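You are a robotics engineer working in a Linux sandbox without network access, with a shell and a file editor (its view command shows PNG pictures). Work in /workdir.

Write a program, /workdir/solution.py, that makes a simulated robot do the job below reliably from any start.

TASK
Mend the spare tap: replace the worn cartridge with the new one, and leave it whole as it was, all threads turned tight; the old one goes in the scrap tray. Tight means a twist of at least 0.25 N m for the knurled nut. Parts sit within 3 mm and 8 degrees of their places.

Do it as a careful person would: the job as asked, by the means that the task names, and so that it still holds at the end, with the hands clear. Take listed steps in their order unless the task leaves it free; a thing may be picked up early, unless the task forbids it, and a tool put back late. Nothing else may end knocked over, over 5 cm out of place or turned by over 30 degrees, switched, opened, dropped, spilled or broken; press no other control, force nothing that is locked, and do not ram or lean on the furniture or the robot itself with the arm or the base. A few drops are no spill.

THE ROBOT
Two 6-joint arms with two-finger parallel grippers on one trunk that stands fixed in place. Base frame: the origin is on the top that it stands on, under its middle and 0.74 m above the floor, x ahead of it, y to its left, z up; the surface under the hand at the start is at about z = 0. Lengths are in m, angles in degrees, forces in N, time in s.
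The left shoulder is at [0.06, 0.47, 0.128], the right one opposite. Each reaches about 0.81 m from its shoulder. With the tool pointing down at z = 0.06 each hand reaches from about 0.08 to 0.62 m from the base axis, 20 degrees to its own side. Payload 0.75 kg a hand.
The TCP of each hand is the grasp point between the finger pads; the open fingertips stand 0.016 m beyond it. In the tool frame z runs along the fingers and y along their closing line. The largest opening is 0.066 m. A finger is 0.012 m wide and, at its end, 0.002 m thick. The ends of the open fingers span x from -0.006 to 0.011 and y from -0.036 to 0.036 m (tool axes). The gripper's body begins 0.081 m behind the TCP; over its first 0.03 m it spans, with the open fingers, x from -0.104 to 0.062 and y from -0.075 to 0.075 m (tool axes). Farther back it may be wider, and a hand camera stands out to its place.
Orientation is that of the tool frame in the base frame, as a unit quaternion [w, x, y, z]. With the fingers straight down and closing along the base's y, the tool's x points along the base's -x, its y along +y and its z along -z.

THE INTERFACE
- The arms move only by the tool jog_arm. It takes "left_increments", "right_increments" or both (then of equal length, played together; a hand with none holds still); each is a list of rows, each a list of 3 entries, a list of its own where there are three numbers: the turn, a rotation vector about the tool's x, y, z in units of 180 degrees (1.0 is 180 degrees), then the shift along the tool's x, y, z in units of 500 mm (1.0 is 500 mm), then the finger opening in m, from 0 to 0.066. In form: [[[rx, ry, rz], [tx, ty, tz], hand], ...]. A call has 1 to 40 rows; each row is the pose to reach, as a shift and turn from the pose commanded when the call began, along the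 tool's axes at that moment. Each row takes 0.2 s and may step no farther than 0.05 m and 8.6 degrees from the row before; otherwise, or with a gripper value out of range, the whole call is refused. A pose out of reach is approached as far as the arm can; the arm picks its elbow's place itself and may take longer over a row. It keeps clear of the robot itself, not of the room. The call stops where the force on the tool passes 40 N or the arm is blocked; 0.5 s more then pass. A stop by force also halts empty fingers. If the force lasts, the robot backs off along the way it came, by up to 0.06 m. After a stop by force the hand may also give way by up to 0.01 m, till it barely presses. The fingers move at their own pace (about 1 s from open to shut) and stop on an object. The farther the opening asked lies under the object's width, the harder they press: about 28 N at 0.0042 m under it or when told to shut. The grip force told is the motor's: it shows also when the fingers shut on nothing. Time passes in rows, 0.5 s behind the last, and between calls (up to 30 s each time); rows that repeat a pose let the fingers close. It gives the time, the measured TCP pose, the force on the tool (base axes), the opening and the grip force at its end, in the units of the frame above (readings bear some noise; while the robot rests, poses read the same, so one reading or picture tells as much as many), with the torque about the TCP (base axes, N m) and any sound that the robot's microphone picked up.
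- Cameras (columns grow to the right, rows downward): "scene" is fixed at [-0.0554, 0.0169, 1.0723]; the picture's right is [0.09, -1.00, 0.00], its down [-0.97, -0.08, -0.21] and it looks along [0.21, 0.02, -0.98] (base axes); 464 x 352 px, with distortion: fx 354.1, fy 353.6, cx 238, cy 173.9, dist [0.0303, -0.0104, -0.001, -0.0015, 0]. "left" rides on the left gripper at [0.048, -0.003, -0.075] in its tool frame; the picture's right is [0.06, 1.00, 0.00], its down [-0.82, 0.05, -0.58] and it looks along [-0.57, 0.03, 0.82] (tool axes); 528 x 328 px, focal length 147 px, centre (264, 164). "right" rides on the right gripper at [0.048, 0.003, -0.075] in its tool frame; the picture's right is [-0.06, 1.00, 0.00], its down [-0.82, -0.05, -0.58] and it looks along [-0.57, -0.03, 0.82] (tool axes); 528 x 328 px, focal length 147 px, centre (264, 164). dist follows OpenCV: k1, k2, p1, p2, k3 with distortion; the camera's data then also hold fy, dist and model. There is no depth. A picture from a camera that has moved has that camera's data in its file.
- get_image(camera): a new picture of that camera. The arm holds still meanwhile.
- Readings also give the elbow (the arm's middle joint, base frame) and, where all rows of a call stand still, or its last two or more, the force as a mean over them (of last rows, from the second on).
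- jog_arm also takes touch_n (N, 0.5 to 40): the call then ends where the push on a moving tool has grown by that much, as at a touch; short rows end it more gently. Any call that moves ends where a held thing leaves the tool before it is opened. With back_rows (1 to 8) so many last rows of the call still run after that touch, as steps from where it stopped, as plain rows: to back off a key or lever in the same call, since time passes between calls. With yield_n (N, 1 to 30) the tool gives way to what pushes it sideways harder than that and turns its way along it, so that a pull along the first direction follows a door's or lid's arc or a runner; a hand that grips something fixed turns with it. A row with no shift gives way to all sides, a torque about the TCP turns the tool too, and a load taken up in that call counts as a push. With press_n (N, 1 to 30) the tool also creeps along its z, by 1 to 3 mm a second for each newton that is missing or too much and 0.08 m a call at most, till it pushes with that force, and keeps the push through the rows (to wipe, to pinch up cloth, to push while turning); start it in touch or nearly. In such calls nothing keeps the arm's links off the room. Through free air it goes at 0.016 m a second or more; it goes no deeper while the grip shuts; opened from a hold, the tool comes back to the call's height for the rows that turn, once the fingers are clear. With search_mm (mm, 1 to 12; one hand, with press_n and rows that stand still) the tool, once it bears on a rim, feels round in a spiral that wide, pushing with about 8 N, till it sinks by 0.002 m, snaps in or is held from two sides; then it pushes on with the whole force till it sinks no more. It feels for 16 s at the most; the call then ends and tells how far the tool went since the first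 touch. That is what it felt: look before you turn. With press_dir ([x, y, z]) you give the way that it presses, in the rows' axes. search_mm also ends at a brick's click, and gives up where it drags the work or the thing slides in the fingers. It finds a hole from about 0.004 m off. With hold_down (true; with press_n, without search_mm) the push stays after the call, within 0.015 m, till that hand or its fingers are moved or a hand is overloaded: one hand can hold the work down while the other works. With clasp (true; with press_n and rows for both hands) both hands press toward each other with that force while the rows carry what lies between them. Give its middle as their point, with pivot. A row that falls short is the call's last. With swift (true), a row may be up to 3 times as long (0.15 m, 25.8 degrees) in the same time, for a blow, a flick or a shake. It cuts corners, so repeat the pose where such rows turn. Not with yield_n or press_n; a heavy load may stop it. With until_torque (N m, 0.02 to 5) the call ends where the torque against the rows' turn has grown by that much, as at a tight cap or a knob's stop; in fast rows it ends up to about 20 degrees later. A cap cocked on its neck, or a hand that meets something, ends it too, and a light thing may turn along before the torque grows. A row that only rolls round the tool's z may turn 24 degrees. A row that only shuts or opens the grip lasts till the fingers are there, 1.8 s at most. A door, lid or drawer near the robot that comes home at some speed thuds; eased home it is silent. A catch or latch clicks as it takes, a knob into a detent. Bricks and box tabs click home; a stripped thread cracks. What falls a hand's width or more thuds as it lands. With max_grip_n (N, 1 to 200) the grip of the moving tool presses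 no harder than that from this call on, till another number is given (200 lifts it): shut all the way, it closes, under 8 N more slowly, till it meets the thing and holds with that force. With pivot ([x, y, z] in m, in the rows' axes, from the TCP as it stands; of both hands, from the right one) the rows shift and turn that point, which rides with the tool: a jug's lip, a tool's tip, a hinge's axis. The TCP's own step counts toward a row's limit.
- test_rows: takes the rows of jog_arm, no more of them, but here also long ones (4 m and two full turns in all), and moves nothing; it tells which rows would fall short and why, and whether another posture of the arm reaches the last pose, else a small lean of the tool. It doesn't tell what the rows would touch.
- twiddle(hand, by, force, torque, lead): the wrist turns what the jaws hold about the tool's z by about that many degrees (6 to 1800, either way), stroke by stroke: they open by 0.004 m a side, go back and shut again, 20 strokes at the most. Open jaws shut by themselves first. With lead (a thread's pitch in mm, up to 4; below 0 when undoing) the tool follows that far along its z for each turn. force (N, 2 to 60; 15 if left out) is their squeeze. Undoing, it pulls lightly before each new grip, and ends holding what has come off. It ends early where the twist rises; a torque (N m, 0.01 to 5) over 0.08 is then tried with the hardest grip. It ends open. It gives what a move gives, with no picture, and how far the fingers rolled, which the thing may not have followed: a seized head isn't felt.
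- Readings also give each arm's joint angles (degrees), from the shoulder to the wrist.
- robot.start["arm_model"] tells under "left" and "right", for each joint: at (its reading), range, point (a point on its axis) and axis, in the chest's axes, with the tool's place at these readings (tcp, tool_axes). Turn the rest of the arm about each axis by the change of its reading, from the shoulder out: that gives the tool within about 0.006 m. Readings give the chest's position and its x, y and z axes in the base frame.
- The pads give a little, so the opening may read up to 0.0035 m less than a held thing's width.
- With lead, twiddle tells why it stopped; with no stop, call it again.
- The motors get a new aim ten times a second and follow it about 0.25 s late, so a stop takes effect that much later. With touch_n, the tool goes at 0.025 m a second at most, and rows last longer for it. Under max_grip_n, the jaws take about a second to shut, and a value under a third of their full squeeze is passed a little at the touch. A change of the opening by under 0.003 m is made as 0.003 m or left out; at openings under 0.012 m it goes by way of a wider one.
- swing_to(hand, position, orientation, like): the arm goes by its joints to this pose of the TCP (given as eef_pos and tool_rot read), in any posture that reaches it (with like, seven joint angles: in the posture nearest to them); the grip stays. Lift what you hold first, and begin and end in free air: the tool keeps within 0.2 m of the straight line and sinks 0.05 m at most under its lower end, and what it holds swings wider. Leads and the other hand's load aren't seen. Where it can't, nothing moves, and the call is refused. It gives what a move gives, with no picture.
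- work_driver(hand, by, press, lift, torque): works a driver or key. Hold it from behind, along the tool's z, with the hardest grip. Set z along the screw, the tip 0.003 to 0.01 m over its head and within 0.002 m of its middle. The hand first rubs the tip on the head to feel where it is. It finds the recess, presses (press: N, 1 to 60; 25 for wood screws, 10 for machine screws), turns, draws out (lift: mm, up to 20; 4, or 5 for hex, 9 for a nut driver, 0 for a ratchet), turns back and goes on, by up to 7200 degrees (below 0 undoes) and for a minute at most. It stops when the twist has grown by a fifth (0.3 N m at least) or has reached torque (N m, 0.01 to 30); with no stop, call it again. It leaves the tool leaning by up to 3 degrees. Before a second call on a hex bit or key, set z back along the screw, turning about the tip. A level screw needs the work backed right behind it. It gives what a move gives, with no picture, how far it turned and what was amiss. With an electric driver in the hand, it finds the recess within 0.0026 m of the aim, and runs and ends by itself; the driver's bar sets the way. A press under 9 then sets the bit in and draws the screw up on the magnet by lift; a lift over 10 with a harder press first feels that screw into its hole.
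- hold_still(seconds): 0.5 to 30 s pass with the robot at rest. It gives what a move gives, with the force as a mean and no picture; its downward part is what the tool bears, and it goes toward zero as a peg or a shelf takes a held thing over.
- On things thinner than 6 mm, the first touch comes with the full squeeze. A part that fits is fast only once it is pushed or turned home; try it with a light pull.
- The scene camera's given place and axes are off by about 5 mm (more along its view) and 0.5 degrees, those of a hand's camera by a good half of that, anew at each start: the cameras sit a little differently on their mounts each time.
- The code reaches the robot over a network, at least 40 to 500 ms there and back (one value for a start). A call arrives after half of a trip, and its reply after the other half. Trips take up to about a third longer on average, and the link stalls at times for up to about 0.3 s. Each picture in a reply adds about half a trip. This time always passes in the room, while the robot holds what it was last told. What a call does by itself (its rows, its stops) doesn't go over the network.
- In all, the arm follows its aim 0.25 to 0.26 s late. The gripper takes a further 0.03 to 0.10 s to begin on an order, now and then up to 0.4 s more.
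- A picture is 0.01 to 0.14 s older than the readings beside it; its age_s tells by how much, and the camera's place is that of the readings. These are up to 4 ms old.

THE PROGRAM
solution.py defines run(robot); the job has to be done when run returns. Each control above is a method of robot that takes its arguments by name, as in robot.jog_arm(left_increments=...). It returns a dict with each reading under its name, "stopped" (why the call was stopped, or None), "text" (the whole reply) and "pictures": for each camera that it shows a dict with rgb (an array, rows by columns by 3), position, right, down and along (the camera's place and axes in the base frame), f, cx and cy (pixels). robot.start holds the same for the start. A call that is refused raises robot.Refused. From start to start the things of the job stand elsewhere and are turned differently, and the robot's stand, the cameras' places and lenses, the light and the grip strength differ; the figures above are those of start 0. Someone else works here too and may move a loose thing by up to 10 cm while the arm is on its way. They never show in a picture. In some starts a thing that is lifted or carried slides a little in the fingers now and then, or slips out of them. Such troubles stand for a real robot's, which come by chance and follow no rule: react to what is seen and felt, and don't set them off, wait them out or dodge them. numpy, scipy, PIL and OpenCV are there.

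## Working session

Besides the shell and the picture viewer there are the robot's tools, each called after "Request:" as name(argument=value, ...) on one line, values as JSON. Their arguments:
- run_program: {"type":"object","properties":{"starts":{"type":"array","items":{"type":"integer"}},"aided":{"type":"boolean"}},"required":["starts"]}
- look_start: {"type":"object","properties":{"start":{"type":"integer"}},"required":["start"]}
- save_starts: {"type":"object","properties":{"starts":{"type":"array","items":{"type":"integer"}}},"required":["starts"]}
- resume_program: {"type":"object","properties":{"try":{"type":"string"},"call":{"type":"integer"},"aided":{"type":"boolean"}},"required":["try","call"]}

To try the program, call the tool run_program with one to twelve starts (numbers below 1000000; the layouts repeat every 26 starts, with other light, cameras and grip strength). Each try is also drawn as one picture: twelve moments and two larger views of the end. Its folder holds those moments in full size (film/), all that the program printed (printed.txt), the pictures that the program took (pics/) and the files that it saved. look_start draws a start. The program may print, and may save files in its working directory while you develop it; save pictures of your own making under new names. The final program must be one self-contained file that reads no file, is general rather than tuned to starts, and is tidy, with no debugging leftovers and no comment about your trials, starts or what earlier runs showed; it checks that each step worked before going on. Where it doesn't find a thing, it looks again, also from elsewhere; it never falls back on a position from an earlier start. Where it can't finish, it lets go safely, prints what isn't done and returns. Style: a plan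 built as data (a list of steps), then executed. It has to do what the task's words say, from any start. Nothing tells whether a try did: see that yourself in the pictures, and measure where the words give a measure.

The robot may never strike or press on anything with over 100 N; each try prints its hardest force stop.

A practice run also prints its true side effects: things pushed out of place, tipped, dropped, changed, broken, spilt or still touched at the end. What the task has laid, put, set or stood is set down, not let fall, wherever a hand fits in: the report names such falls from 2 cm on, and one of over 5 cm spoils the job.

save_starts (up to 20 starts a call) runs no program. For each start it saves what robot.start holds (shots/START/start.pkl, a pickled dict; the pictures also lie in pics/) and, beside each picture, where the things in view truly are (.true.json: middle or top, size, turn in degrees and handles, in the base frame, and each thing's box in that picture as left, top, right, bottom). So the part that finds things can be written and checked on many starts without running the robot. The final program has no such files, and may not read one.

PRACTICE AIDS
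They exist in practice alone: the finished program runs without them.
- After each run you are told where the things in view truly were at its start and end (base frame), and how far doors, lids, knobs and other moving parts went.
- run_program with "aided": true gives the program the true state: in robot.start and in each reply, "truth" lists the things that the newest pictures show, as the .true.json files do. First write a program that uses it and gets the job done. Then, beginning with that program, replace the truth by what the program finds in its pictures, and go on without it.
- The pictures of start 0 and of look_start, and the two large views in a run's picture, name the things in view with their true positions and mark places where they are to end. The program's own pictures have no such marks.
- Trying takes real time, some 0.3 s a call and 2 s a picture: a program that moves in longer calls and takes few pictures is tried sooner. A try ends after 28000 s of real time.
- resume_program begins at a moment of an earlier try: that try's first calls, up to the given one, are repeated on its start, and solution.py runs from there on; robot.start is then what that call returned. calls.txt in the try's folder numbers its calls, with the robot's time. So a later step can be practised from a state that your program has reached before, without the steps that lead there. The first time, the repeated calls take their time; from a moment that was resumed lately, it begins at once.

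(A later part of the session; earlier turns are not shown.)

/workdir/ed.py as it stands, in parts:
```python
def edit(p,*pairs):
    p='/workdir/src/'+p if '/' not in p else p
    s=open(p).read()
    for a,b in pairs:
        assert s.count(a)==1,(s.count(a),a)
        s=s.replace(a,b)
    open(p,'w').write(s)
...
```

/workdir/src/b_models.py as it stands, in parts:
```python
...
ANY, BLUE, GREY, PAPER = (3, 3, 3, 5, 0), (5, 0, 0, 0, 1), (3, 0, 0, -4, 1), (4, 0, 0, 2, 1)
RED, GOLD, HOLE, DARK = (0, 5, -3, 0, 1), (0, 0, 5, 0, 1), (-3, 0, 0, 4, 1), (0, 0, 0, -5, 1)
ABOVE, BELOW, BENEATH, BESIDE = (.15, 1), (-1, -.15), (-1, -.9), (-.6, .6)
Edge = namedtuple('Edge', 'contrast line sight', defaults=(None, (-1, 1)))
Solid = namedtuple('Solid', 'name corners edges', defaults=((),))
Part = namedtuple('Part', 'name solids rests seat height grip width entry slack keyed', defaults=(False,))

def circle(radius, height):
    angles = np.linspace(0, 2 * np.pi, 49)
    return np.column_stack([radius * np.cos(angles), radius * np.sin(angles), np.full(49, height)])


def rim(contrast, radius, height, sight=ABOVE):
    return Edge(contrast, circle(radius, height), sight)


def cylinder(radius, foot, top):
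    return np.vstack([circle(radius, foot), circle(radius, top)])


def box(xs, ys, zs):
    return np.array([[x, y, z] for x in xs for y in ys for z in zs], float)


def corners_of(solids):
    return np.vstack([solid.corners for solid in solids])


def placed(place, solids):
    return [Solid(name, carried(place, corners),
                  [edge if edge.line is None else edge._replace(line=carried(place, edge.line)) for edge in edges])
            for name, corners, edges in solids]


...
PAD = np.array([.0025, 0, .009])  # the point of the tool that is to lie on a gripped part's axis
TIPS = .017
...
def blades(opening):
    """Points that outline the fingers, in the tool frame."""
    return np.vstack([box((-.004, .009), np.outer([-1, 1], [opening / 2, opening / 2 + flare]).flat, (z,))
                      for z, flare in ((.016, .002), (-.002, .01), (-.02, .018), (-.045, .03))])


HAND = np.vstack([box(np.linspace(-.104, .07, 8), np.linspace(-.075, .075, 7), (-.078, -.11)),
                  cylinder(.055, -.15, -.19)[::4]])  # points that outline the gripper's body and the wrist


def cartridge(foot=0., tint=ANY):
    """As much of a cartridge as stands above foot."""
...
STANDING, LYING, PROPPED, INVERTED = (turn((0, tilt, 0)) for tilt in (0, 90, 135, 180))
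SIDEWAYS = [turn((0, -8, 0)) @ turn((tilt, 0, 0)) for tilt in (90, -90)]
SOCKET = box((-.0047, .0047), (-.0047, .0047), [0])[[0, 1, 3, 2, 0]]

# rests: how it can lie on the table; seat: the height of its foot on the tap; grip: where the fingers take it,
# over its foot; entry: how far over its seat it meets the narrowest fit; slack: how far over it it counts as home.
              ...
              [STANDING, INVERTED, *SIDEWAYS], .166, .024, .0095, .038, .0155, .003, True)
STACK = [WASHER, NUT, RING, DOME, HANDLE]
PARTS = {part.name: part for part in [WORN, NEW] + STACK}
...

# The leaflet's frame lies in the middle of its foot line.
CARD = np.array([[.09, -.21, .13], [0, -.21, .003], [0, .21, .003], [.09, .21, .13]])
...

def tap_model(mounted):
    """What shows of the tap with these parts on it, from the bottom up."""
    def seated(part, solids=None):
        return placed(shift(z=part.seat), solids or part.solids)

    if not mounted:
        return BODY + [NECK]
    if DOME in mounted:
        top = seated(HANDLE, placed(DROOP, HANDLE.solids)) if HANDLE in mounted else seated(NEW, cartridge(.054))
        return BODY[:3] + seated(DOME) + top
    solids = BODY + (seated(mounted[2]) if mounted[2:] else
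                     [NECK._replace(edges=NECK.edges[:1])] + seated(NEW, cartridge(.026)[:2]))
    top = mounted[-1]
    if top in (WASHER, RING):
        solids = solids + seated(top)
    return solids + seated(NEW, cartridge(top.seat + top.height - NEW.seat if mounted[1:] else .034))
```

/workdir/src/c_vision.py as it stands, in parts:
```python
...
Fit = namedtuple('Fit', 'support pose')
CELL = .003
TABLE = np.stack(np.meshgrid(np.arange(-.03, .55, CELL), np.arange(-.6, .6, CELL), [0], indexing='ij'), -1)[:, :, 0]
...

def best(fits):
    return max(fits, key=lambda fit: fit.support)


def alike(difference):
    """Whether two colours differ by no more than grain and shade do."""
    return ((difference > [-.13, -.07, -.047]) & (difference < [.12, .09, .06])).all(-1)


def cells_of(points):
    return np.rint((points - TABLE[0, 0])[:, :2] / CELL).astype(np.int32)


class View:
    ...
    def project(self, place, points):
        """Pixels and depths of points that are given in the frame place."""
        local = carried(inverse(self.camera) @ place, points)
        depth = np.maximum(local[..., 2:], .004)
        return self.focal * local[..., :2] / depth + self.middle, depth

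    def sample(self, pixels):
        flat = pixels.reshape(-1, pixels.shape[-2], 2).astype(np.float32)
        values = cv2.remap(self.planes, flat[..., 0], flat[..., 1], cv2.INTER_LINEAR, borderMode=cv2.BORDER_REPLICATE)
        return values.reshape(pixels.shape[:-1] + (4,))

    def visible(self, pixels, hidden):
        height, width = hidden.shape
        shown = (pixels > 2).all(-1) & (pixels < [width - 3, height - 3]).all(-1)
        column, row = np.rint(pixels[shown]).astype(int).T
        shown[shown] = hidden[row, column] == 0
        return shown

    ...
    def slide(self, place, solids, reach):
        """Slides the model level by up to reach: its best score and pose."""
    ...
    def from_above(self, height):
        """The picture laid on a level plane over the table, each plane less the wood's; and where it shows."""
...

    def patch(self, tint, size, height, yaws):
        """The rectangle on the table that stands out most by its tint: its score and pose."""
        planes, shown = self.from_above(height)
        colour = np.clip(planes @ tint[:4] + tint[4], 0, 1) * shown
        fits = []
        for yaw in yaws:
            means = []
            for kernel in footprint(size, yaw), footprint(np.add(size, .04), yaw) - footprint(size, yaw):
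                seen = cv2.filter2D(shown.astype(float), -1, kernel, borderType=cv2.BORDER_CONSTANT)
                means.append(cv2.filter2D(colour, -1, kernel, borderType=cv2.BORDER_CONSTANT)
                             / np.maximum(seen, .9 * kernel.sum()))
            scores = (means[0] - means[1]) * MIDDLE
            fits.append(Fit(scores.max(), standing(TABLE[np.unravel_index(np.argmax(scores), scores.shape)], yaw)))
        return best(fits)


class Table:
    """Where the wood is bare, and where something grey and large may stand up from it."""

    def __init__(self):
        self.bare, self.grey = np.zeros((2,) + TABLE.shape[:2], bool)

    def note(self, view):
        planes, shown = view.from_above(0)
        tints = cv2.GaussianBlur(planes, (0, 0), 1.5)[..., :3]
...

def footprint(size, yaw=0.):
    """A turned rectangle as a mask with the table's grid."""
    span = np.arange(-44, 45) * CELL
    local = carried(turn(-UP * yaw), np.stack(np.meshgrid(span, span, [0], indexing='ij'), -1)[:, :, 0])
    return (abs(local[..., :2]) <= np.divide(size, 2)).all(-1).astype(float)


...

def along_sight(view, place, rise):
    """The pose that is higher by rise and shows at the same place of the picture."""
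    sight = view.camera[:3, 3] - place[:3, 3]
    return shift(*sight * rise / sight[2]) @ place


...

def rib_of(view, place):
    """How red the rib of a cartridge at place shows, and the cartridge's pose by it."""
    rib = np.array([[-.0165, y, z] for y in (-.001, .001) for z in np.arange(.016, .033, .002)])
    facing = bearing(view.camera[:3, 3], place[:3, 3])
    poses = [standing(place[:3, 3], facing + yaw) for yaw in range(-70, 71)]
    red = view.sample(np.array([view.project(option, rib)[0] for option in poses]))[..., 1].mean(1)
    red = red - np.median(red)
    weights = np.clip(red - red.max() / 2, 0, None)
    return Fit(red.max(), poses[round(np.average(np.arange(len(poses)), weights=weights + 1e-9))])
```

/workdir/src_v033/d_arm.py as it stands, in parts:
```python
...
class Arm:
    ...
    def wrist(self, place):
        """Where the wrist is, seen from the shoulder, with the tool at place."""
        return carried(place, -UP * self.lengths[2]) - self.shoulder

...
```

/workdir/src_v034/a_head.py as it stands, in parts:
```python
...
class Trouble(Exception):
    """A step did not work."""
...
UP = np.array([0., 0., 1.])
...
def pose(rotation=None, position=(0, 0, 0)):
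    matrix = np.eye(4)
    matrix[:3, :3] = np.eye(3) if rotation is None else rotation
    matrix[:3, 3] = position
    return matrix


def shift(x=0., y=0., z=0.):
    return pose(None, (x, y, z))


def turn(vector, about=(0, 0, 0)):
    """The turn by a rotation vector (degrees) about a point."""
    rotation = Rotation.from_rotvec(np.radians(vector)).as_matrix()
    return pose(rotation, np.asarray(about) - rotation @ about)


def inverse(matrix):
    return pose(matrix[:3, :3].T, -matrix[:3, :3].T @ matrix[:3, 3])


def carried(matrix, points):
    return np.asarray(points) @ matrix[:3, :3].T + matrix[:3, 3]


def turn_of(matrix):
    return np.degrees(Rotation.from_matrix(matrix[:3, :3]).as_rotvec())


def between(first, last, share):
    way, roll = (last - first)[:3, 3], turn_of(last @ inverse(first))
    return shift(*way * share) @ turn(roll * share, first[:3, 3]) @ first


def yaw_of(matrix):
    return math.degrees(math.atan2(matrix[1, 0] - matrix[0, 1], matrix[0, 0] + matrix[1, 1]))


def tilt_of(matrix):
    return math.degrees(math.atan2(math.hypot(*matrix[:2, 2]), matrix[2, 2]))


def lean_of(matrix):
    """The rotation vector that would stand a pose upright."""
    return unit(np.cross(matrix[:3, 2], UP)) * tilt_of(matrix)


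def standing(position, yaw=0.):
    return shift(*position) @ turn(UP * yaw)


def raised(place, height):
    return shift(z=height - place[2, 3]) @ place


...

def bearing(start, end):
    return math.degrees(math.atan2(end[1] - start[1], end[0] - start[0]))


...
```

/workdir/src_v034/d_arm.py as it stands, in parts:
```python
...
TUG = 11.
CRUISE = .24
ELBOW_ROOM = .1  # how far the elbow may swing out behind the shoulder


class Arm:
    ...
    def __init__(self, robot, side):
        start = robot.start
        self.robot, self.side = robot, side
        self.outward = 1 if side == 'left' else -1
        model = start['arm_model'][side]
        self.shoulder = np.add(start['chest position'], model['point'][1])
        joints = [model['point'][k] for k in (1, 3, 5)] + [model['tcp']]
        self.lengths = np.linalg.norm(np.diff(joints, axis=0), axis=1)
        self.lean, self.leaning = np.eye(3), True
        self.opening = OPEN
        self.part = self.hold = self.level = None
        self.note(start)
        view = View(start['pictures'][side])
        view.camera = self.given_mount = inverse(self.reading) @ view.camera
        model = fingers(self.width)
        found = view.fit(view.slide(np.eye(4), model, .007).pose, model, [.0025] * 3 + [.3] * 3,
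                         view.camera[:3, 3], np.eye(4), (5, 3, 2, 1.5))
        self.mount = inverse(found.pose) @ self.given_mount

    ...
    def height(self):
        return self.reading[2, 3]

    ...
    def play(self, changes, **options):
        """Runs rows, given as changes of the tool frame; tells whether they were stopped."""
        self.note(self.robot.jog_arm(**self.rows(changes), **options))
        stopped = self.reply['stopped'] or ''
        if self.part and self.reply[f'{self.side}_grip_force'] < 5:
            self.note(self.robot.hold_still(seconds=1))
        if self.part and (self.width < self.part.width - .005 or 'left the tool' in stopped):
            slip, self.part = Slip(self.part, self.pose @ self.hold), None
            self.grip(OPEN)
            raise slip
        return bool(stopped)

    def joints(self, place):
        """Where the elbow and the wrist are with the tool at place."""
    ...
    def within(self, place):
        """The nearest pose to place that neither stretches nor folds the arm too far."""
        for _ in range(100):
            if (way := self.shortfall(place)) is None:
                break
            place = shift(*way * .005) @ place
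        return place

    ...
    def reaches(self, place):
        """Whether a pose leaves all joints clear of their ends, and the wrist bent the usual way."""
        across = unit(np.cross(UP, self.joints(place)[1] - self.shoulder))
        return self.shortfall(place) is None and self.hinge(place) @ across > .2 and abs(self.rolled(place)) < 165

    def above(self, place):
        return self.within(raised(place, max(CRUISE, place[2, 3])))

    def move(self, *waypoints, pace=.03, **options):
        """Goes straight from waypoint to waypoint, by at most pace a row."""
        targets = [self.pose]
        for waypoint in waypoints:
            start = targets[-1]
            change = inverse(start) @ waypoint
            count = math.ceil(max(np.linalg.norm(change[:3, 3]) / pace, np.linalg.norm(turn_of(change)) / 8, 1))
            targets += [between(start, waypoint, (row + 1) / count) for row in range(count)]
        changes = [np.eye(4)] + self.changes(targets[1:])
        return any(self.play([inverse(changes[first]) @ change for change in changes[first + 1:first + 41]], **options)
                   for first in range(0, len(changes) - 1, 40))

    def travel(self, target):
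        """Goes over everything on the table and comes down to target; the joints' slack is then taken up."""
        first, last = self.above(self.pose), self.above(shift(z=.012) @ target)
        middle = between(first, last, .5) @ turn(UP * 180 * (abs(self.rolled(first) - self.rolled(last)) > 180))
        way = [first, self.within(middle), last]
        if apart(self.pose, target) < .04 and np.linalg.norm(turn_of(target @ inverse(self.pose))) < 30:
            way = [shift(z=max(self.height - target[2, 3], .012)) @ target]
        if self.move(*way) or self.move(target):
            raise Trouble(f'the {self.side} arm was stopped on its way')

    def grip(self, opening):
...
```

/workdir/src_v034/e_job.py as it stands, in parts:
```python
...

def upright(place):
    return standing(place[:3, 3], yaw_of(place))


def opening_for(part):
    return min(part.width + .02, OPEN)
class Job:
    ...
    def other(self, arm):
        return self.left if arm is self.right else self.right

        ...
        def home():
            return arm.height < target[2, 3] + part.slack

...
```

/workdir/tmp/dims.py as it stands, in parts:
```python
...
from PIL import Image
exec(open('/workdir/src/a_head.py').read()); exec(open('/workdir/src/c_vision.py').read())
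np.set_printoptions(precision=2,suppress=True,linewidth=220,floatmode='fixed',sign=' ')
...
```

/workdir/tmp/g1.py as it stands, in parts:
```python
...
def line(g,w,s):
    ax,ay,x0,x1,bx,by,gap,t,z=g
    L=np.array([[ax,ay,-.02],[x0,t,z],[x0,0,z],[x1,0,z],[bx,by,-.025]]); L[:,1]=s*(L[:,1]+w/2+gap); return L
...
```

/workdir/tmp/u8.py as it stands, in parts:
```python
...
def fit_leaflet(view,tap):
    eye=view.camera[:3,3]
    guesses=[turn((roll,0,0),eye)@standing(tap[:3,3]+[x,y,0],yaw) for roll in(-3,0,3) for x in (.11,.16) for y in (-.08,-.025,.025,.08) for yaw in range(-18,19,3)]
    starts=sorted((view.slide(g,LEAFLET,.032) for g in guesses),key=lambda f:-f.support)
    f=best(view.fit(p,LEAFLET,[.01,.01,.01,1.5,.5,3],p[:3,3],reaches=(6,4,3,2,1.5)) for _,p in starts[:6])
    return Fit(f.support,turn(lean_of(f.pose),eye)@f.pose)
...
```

View /workdir/tmp/a.png

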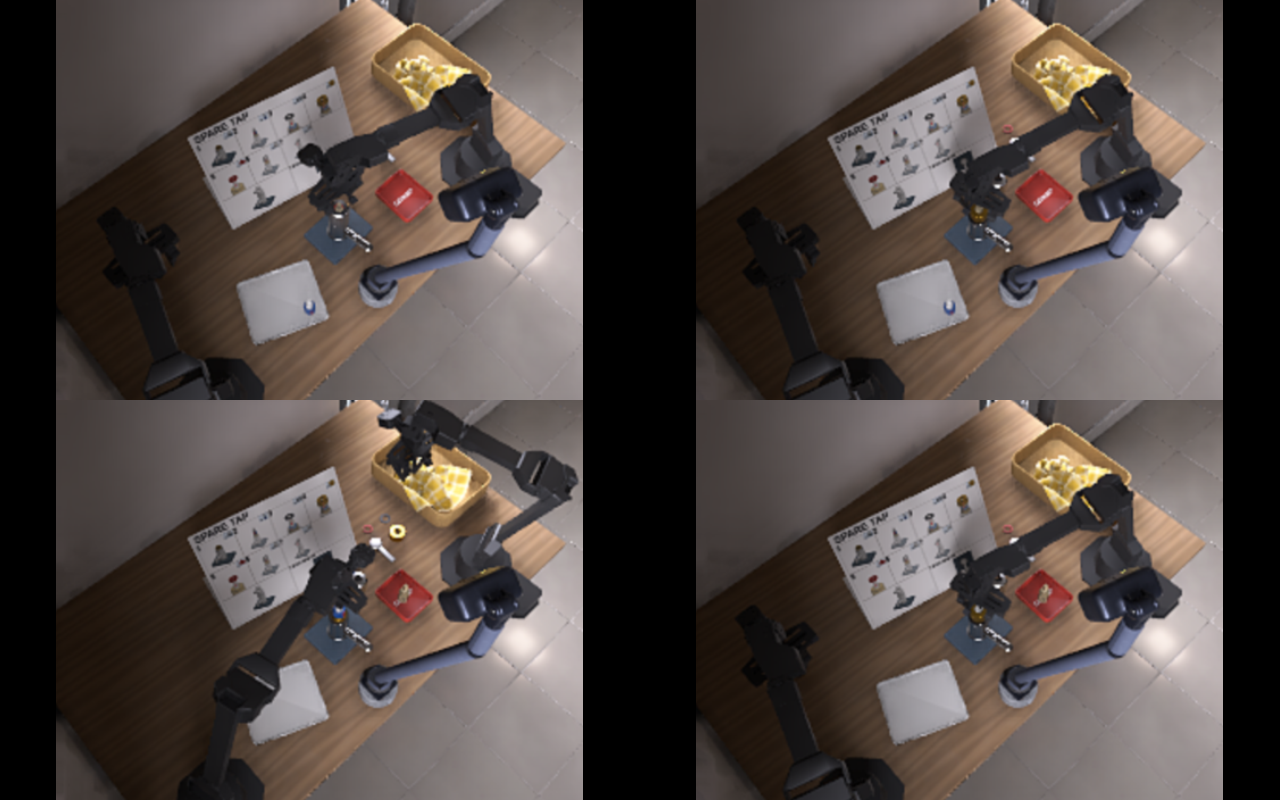

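```bash
cd /workdir; python3 - <<'E'
from ed import *
edit('a_head.py',
('''def bearing(start, end):
    return math.degrees(math.atan2(end[1] - start[1], end[0] - start[0]))
''','''def heading(vector):
    return math.degrees(math.atan2(vector[1], vector[0]))
'''),
('''def raised(place''','''def upright(place):
    return standing(place[:3, 3], yaw_of(place))


def raised(place'''))
edit('b_models.py',
("'name solids rests seat height grip width entry slack keyed'","'name solids rests seat height grip waist entry slack keyed'"),
('''    return np.vstack([box((-.004, .009), np.outer([-1, 1], [opening / 2, opening / 2 + flare]).flat, (z,))
                      for z, flare in ((.016, .002), (-.002, .01), (-.02, .018), (-.045, .03))])


HAND = np.vstack([box(np.linspace(-.104, .07, 8), np.linspace(-.075, .075, 7), (-.078, -.11)),
                  cylinder(.055, -.15, -.19)[::4]])  # points that outline the gripper's body and the wrist
''','''    levels = (.016, .004, .002), (-.002, .009, .01), (-.02, .016, .018), (-.045, .021, .03)
    return np.vstack([box(np.linspace(-half, half, 3) + .002, np.outer([-1, 1], np.add(opening / 2, [0, flare])).flat, [z])
                      for z, half, flare in levels])


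# Points that outline the gripper's rail, its camera and bracket, and the wrist.
HAND = np.vstack([box(np.linspace(-.04, .045, 7), np.linspace(-.075, .075, 11), (-.08, -.11)),
                  box(np.linspace(-.104, .064, 12), np.linspace(-.03, .03, 5), (-.08, -.11)),
                  cylinder(.05, -.15, -.19)[::2]])
'''),
)
between('b_models.py','# rests: how it can lie','STACK = [','''# rests: how it can lie on the table; seat: the height of its foot on the tap; grip: the height over its foot at which
# the fingers take it for the tap, and its width there; waist: the same for standing it up again;
# entry: how far over its seat it meets the narrowest fit; slack: how far over it it counts as home.
WORN = Part('worn cartridge', cartridge(), [STANDING, LYING], .107, .074, Grip(.046, .018), Grip(.047, .018), .026, .007)
NEW = WORN._replace(name='new cartridge', solids=cartridge(0, BLUE), grip=Grip(.065, .009), keyed=True)
WASHER = Part('thrust washer', [Solid('washer', cylinder(.0165, 0, .004), [Edge(ANY), rim(ANY, .0105, .004)])],
              [STANDING], .141, .004, Grip(.0035, .032), Grip(.002, .032), .02, .005)
NUT = Part('knurled nut',
           [Solid('nut', cylinder(.0227, 0, .025), [Edge(GOLD), rim(ANY, .0105, .025), rim(ANY, .0198, 0, BELOW),
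                                                    rim(ANY, .0105, .023, BENEATH)])],
           [STANDING, LYING, INVERTED], .123, .025, Grip(.01, .046), Grip(.0125, .046), .022, .003)
LOOSE_NUT = NUT._replace(seat=.1285, entry=.0165)
RING = Part('limiter ring', [Solid('ring', cylinder(.0144, 0, .008), [Edge(RED), rim(ANY, .0102, .008)])],
            [STANDING], .148, .008, Grip(.008, .028), Grip(.004, .028), .013, .004)
DOME = Part('dome cover',
            [Solid('dome', np.vstack([cylinder(.026, 0, .042), circle(.0213, .047)]),
                   [Edge(ANY), rim(ANY, .026, .042), rim(ANY, .0213, .047), rim(ANY, .011, .047),
                    rim(ANY, .026, 0, BELOW), rim(ANY, .0238, 0, BELOW), rim(ANY, .011, .045, BENEATH)])],
            [STANDING, LYING, PROPPED, INVERTED], .115, .047, Grip(.021, .053), Grip(.023, .053), .033, .006)
HANDLE = Part('mixer handle',
              [Solid('handle', cylinder(.019, 0, .022),
                     [Edge(ANY, None, BESIDE), rim(ANY, .019, 0, BELOW), Edge(DARK, SOCKET, BELOW)]),
               Solid('handle', box((-.08, -.018), (-.008, .008), (.017, .0205)), [Edge(ANY)]),
               Solid('handle', cylinder(.019, .018, .024), [rim(ANY, .0187, .0222), rim(ANY, .0174, .024)])],
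              [STANDING, INVERTED, *SIDEWAYS], .166, .024, Grip(.0095, .038), Grip(.006, .038), .0155, .003, True)
''')
edit('b_models.py',("Part = namedtuple(","Grip = namedtuple('Grip', 'height width')\nPart = namedtuple("),
("RED, GOLD, HOLE, DARK = (0, 5, -3, 0, 1), (0, 0, 5, 0, 1), (-3, 0, 0, 4, 1), (0, 0, 0, -5, 1)","RED, GOLD, DARK = (0, 5, -3, 0, 1), (0, 0, 5, 0, 1), (0, 0, 0, -5, 1)"))
between('b_models.py',"# The leaflet's frame",'def tap_model','''# The leaflet's frame lies in the middle of its foot line; its sloping card is made up of strips.
LEAFLET = [Solid('leaflet', carried(turn((0, -55, 0)), box((x, x + .018), (-.21, .21), [0]))) for x in np.arange(0, .32, .018)]
CARD = np.array([[.09, -.21, .13], [0, -.21, .003], [0, .21, .003], [.09, .21, .13]])
LEAFLET[-1] = LEAFLET[-1]._replace(edges=[Edge(PAPER, CARD)])
TRUNK = [Solid('trunk', cylinder(.045, 0, .07)), Solid('trunk', cylinder(.025, .07, .3))]


def middle_of(part, place):
    return carried(place, UP * part.height / 2)


def laid(part, turned, spot):
    """The part turned so, with its middle over a spot and its lowest point as high as that spot."""
    x, y, _ = middle_of(part, turned)
    return shift(*spot - np.array([x, y, carried(turned, corners_of(part.solids))[:, 2].min()])) @ turned


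''')

between('c_vision.py','class Table:','def footprint','''def shadow(points):
    """The cells of the table under these points and between them."""
    return cv2.fillConvexPoly(np.zeros(TABLE.shape[:2], np.uint8), cv2.convexHull(cells_of(points)[:, ::-1].copy()), 1)


def grown(heights, margin):
    size = 2 * round(abs(margin) / CELL) + 1
    return (cv2.dilate if margin > 0 else cv2.erode)(heights, cv2.getStructuringElement(cv2.MORPH_ELLIPSE, (size, size)))


class Relief:
    """How high things stand on the table. What is neither known nor bare is taken to be no higher than a basket."""
    MARGINS = .015, .006, 0, -.009

    def __init__(self, things, bare):
        known = np.zeros(bare.shape, np.float32)
        known[:, [0, -1]] = known[-1] = 1
        for place, solids in things:
            for solid in placed(place, solids):
                known = np.maximum(known, shadow(solid.corners) * np.float32(solid.corners[:, 2].max()))
        self.room = cv2.distanceTransform((bare & (known == 0)).astype(np.uint8), cv2.DIST_L2, 5) * CELL
        feared = np.maximum(known, np.float32(.07) * ~bare)
        self.maps = [(grown(known, margin / 3) - .007, grown(feared, margin) - .003) for margin in self.MARGINS]

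    def tightness(self, *outlines):
        """How many of the margins are not kept by the points of the fingers and those of the rest of the arm."""
        cells = [tuple(np.clip(cells_of(points), 0, np.subtract(TABLE.shape[:2], 1)).T) for points in outlines]
        return sum(any((heights[under] > points[:, 2]).any() for heights, under, points in zip(maps, cells, outlines))
                   for maps in self.maps)


''')
edit('c_vision.py',('''    def patch(self, tint''','''    def wood(self):
        """The cells of the table that show bare."""
        planes, shown = self.from_above(0)
        coolness, _, _, light = np.moveaxis(self.sample(self.project(np.eye(4), TABLE)[0]), -1, 0)
        sunlit = (light > .9) & (coolness < -.04)
        return shown & (alike(cv2.GaussianBlur(planes, (0, 0), 1.5)[..., :3]) | sunlit)

    def patch(self, tint'''),
("facing = bearing(view.camera[:3, 3], place[:3, 3])","facing = heading((place - view.camera)[:3, 3])"),
('''def best(fits):
    return max(fits, key=lambda fit: fit.support)
''','''def ranked(fits):
    return sorted(fits, key=lambda fit: -fit.support)


def best(fits):
    return ranked(fits)[0]
'''))
between('c_vision.py','def along_sight','def rib_of','''def fit_leaflet(view, tap):
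    """Fits the leaflet, which stands behind the tap."""
    card = LEAFLET[-1:]
    starts = [view.slide(standing(tap[:3, 3] + [x, y, 0], yaw), card, .028)
              for x in (.1, .15, .2) for y in np.arange(-.15, .16, .05) for yaw in range(-21, 22, 3)]
    return best(view.fit(place, card, [.01, .01, .002, 1, 1, 3], place[:3, 3], reaches=(4, 3, 2, 1.5))
                for _, place in ranked(starts)[:4])


def along_sight(view, place, rise):
    """The pose that is higher by rise and shows at the same place of the picture."""
    sight = view.camera[:3, 3] - place[:3, 3]
    return shift(*sight * rise / sight[2]) @ place


def ribless(part):
    return [solid for solid in part.solids if solid.name != 'rib']


def fit_part(view, place, part, tilt=3.):
    """Fits a part that is about at place. What is hidden of it counts half against it."""
    found = view.fit(place, ribless(part), [.003, .003, .002, tilt, tilt, 5], middle_of(part, place), evenly=True)
    support = found.support * (1 + view.visible(view.project(found.pose, corners_of(part.solids))[0], view.hidden).mean()) / 2
    if part.name == NUT.name and tilt_of(found.pose) < 45:  # its top is even, its hollow side is not
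        face = np.array([circle(radius, NUT.height) for radius in np.arange(.014, .0201, .001)])
        light = view.sample(view.project(found.pose, face)[0])[..., 3]
        support -= np.clip(np.median(np.ptp(light, axis=0)) / light.mean() - .06, 0, .1) * 2
    return Fit(support, found.pose)


def fit_loose(view, guess, part, reach):
    """Fits a part that rests as guessed, but may be off by reach and by some millimetres in height."""
    starts = [view.slide(along_sight(view, guess, rise), ribless(part), reach) for rise in np.arange(-.006, .007, .003)]
    return best(fit_part(view, place, part, 1.5) for _, place in ranked(starts)[:4])


def fit_hanging(view, seat, part):
    """Fits a part that has fallen on to the tap."""
    tilts = [np.eye(4)] + [turn(carried(turn(UP * yaw), (tilt, 0, 0))) for yaw in range(0, 360, 45)
                           for tilt in ((14, 30) if part.height < .01 else (12,))]
    rises = np.arange(0, max(part.entry + .006, .175 - part.seat - part.height), .004)
    starts = [view.slide(seat @ shift(z=rise) @ tilt, ribless(part), .005) for rise in rises for tilt in tilts]
    return best(fit_part(view, place, part, 4) for _, place in ranked(starts)[:6])


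def likely_poses(view, spots, part, reach):
    """The poses, the likeliest first, in which a part may have come to rest within reach of one of these spots."""
    extent = np.linalg.norm(corners_of(part.solids) - UP * part.height / 2, axis=1).max()
    turns = round(extent * view.focal / view.camera[2, 3])
    fits = []
    for rest in part.rests:
        yaws = [0] if abs(rest[2, 2]) > .99 and part is not HANDLE else np.arange(turns) * 360 / turns
        starts = [ranked(view.slide(laid(part, turn(UP * yaw) @ rest, spot), ribless(part), reach) for yaw in yaws)
                  for spot in spots]
        for _, place in ranked(fit for turned in starts for fit in turned[:4])[:4 + len(spots) // 3]:
            fits.append(best(fit_part(view, along_sight(view, place, rise), part) for rise in (-.005, 0, .005)))
    marks = [[0, 0, 0], [0, 0, .04], [-.06 * (part is HANDLE), 0, 0]]
    distinct = []
    for fit in ranked(fits):
        if all(abs(carried(fit.pose, marks) - carried(other.pose, marks)).max() > .01 for other in distinct):
            distinct.append(fit)
    return distinct


def fit_held(view, tool, hold, part, fresh):
    """Fits the pose of a part in the fingers, which centre it along their closing line.

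    A fresh hold may be off across the fingers; later the part can only have slid down or swung.
    """
    def fitted(changes, spread):
        starts = [view.slide(change @ hold, part.solids, 0) for change in changes]
        return best(view.fit(place, part.solids, spread + [4 if part.keyed else .01], PAD, reaches=(2, 1.5, 1.5))
                    for _, place in ranked(starts)[:4])

    view = copy.copy(view)
    view.camera = inverse(tool) @ view.camera
    if fresh:
        depths = np.arange(-.006, .0061, .002) if part is NEW else [0]
        return fitted([shift(x, 0, z) for x in np.arange(-.005, .0051, .001) for z in depths],
                      [.001, .0003, .001 if part is NEW else .0002, .3, 2 if part is NEW else .3])
    firm = fitted([np.eye(4)], [.0005, .0003, .0002, .3, .3])
    overlap = TIPS - carried(hold, corners_of(part.solids))[:, 2].min()
    moved = fitted([shift(*-slid * tool[2, :3]) @ turn((0, swing, 0), PAD)
                    for slid in np.arange(0, np.clip(overlap, .001, .025), .0015) for swing in range(-16, 17, 4)],
                   [.0003, .0003, .001, .3, 1.5])
    return moved if moved.support > firm.support + .12 else firm


''')

edit('d_arm.py',
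("self.part = self.hold = self.level = None","self.part = self.hold = self.span = None  # what it holds, that part's pose in the tool, and its width\n        self.level = None  # the height at which this arm has felt the tap to stand"),
("self.width < self.part.width - .005","self.width < self.span - .004"),
('''    def above(self, place):
        return self.within(raised(place, max(CRUISE, place[2, 3])))
''','''    def above(self, place):
        """Where the tool is clear of the table over place; a hand that cannot lean so up there is straightened."""
        high = raised(place, max(CRUISE, place[2, 3]))
        lean = lean_of(high @ turn((180, 0, 0)))
        for share in 0, .25, .5, .75, 1:
            tool = self.within(turn(lean * share, high[:3, 3]) @ high)
            if self.reaches(tool):
                break
        return tool

    def outlines(self, tool, *openings):
        """The points of the fingers, and those of the hand and forearm, on the way down to this pose."""
        hover = shift(z=APPROACH) @ tool
        top = self.above(hover)
        way = [tool, shift(z=APPROACH / 2) @ tool] + [between(hover, top, share) for share in (0, .2, .4, .6, .8)]
        tips = np.vstack([PAD] + [blades(opening) for opening in openings])
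        forearms = np.array([np.linspace(*self.joints(place), 12) for place in way])
        return (np.vstack([carried(place, tips) for place in way]),
                np.vstack([carried(place, HAND) for place in way]
                          + [(forearms[..., None, :] + circle(.035, -.035)[::8]).reshape(-1, 3)]))
'''),
("CRUISE = .24\n","CRUISE = .24\nAPPROACH = .05  # from how far over a grasp the hand comes straight down\n"),
('''    def travel(self, target):
        """Goes over everything on the table and comes down to target; the joints' slack is then taken up."""''',
'''    def travel(self, target, wary=False):
        """Goes over everything on the table and comes down to target; the joints' slack is then taken up."""'''),
('''        if self.move(*way) or self.move(target):
            raise Trouble(f'the {self.side} arm was stopped on its way')
''','''        stopped = self.move(*way) or self.move(target, **({'touch_n': 12} if wary else {}))
        miss = inverse(target) @ self.pose
        if stopped or np.linalg.norm(miss[:3, 3]) > .025 or np.linalg.norm(turn_of(miss)) > 9:
            raise Trouble(f'the {self.side} arm did not get to where it was sent')
'''),
)
E
grep -n "bearing\|\.width\|\.grip\b" src/[abcd]*.py
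```

```text
src/d_arm.py:33:        model = fingers(self.width)
src/d_arm.py:41:        self.width = reply[f'{self.side}_width']
src/d_arm.py:58:        view.hide(self.pose, fingers(self.width))
src/d_arm.py:74:        if self.part and (self.width < self.span - .004 or 'left the tool' in stopped):
src/d_arm.py:76:            self.grip(OPEN)
```

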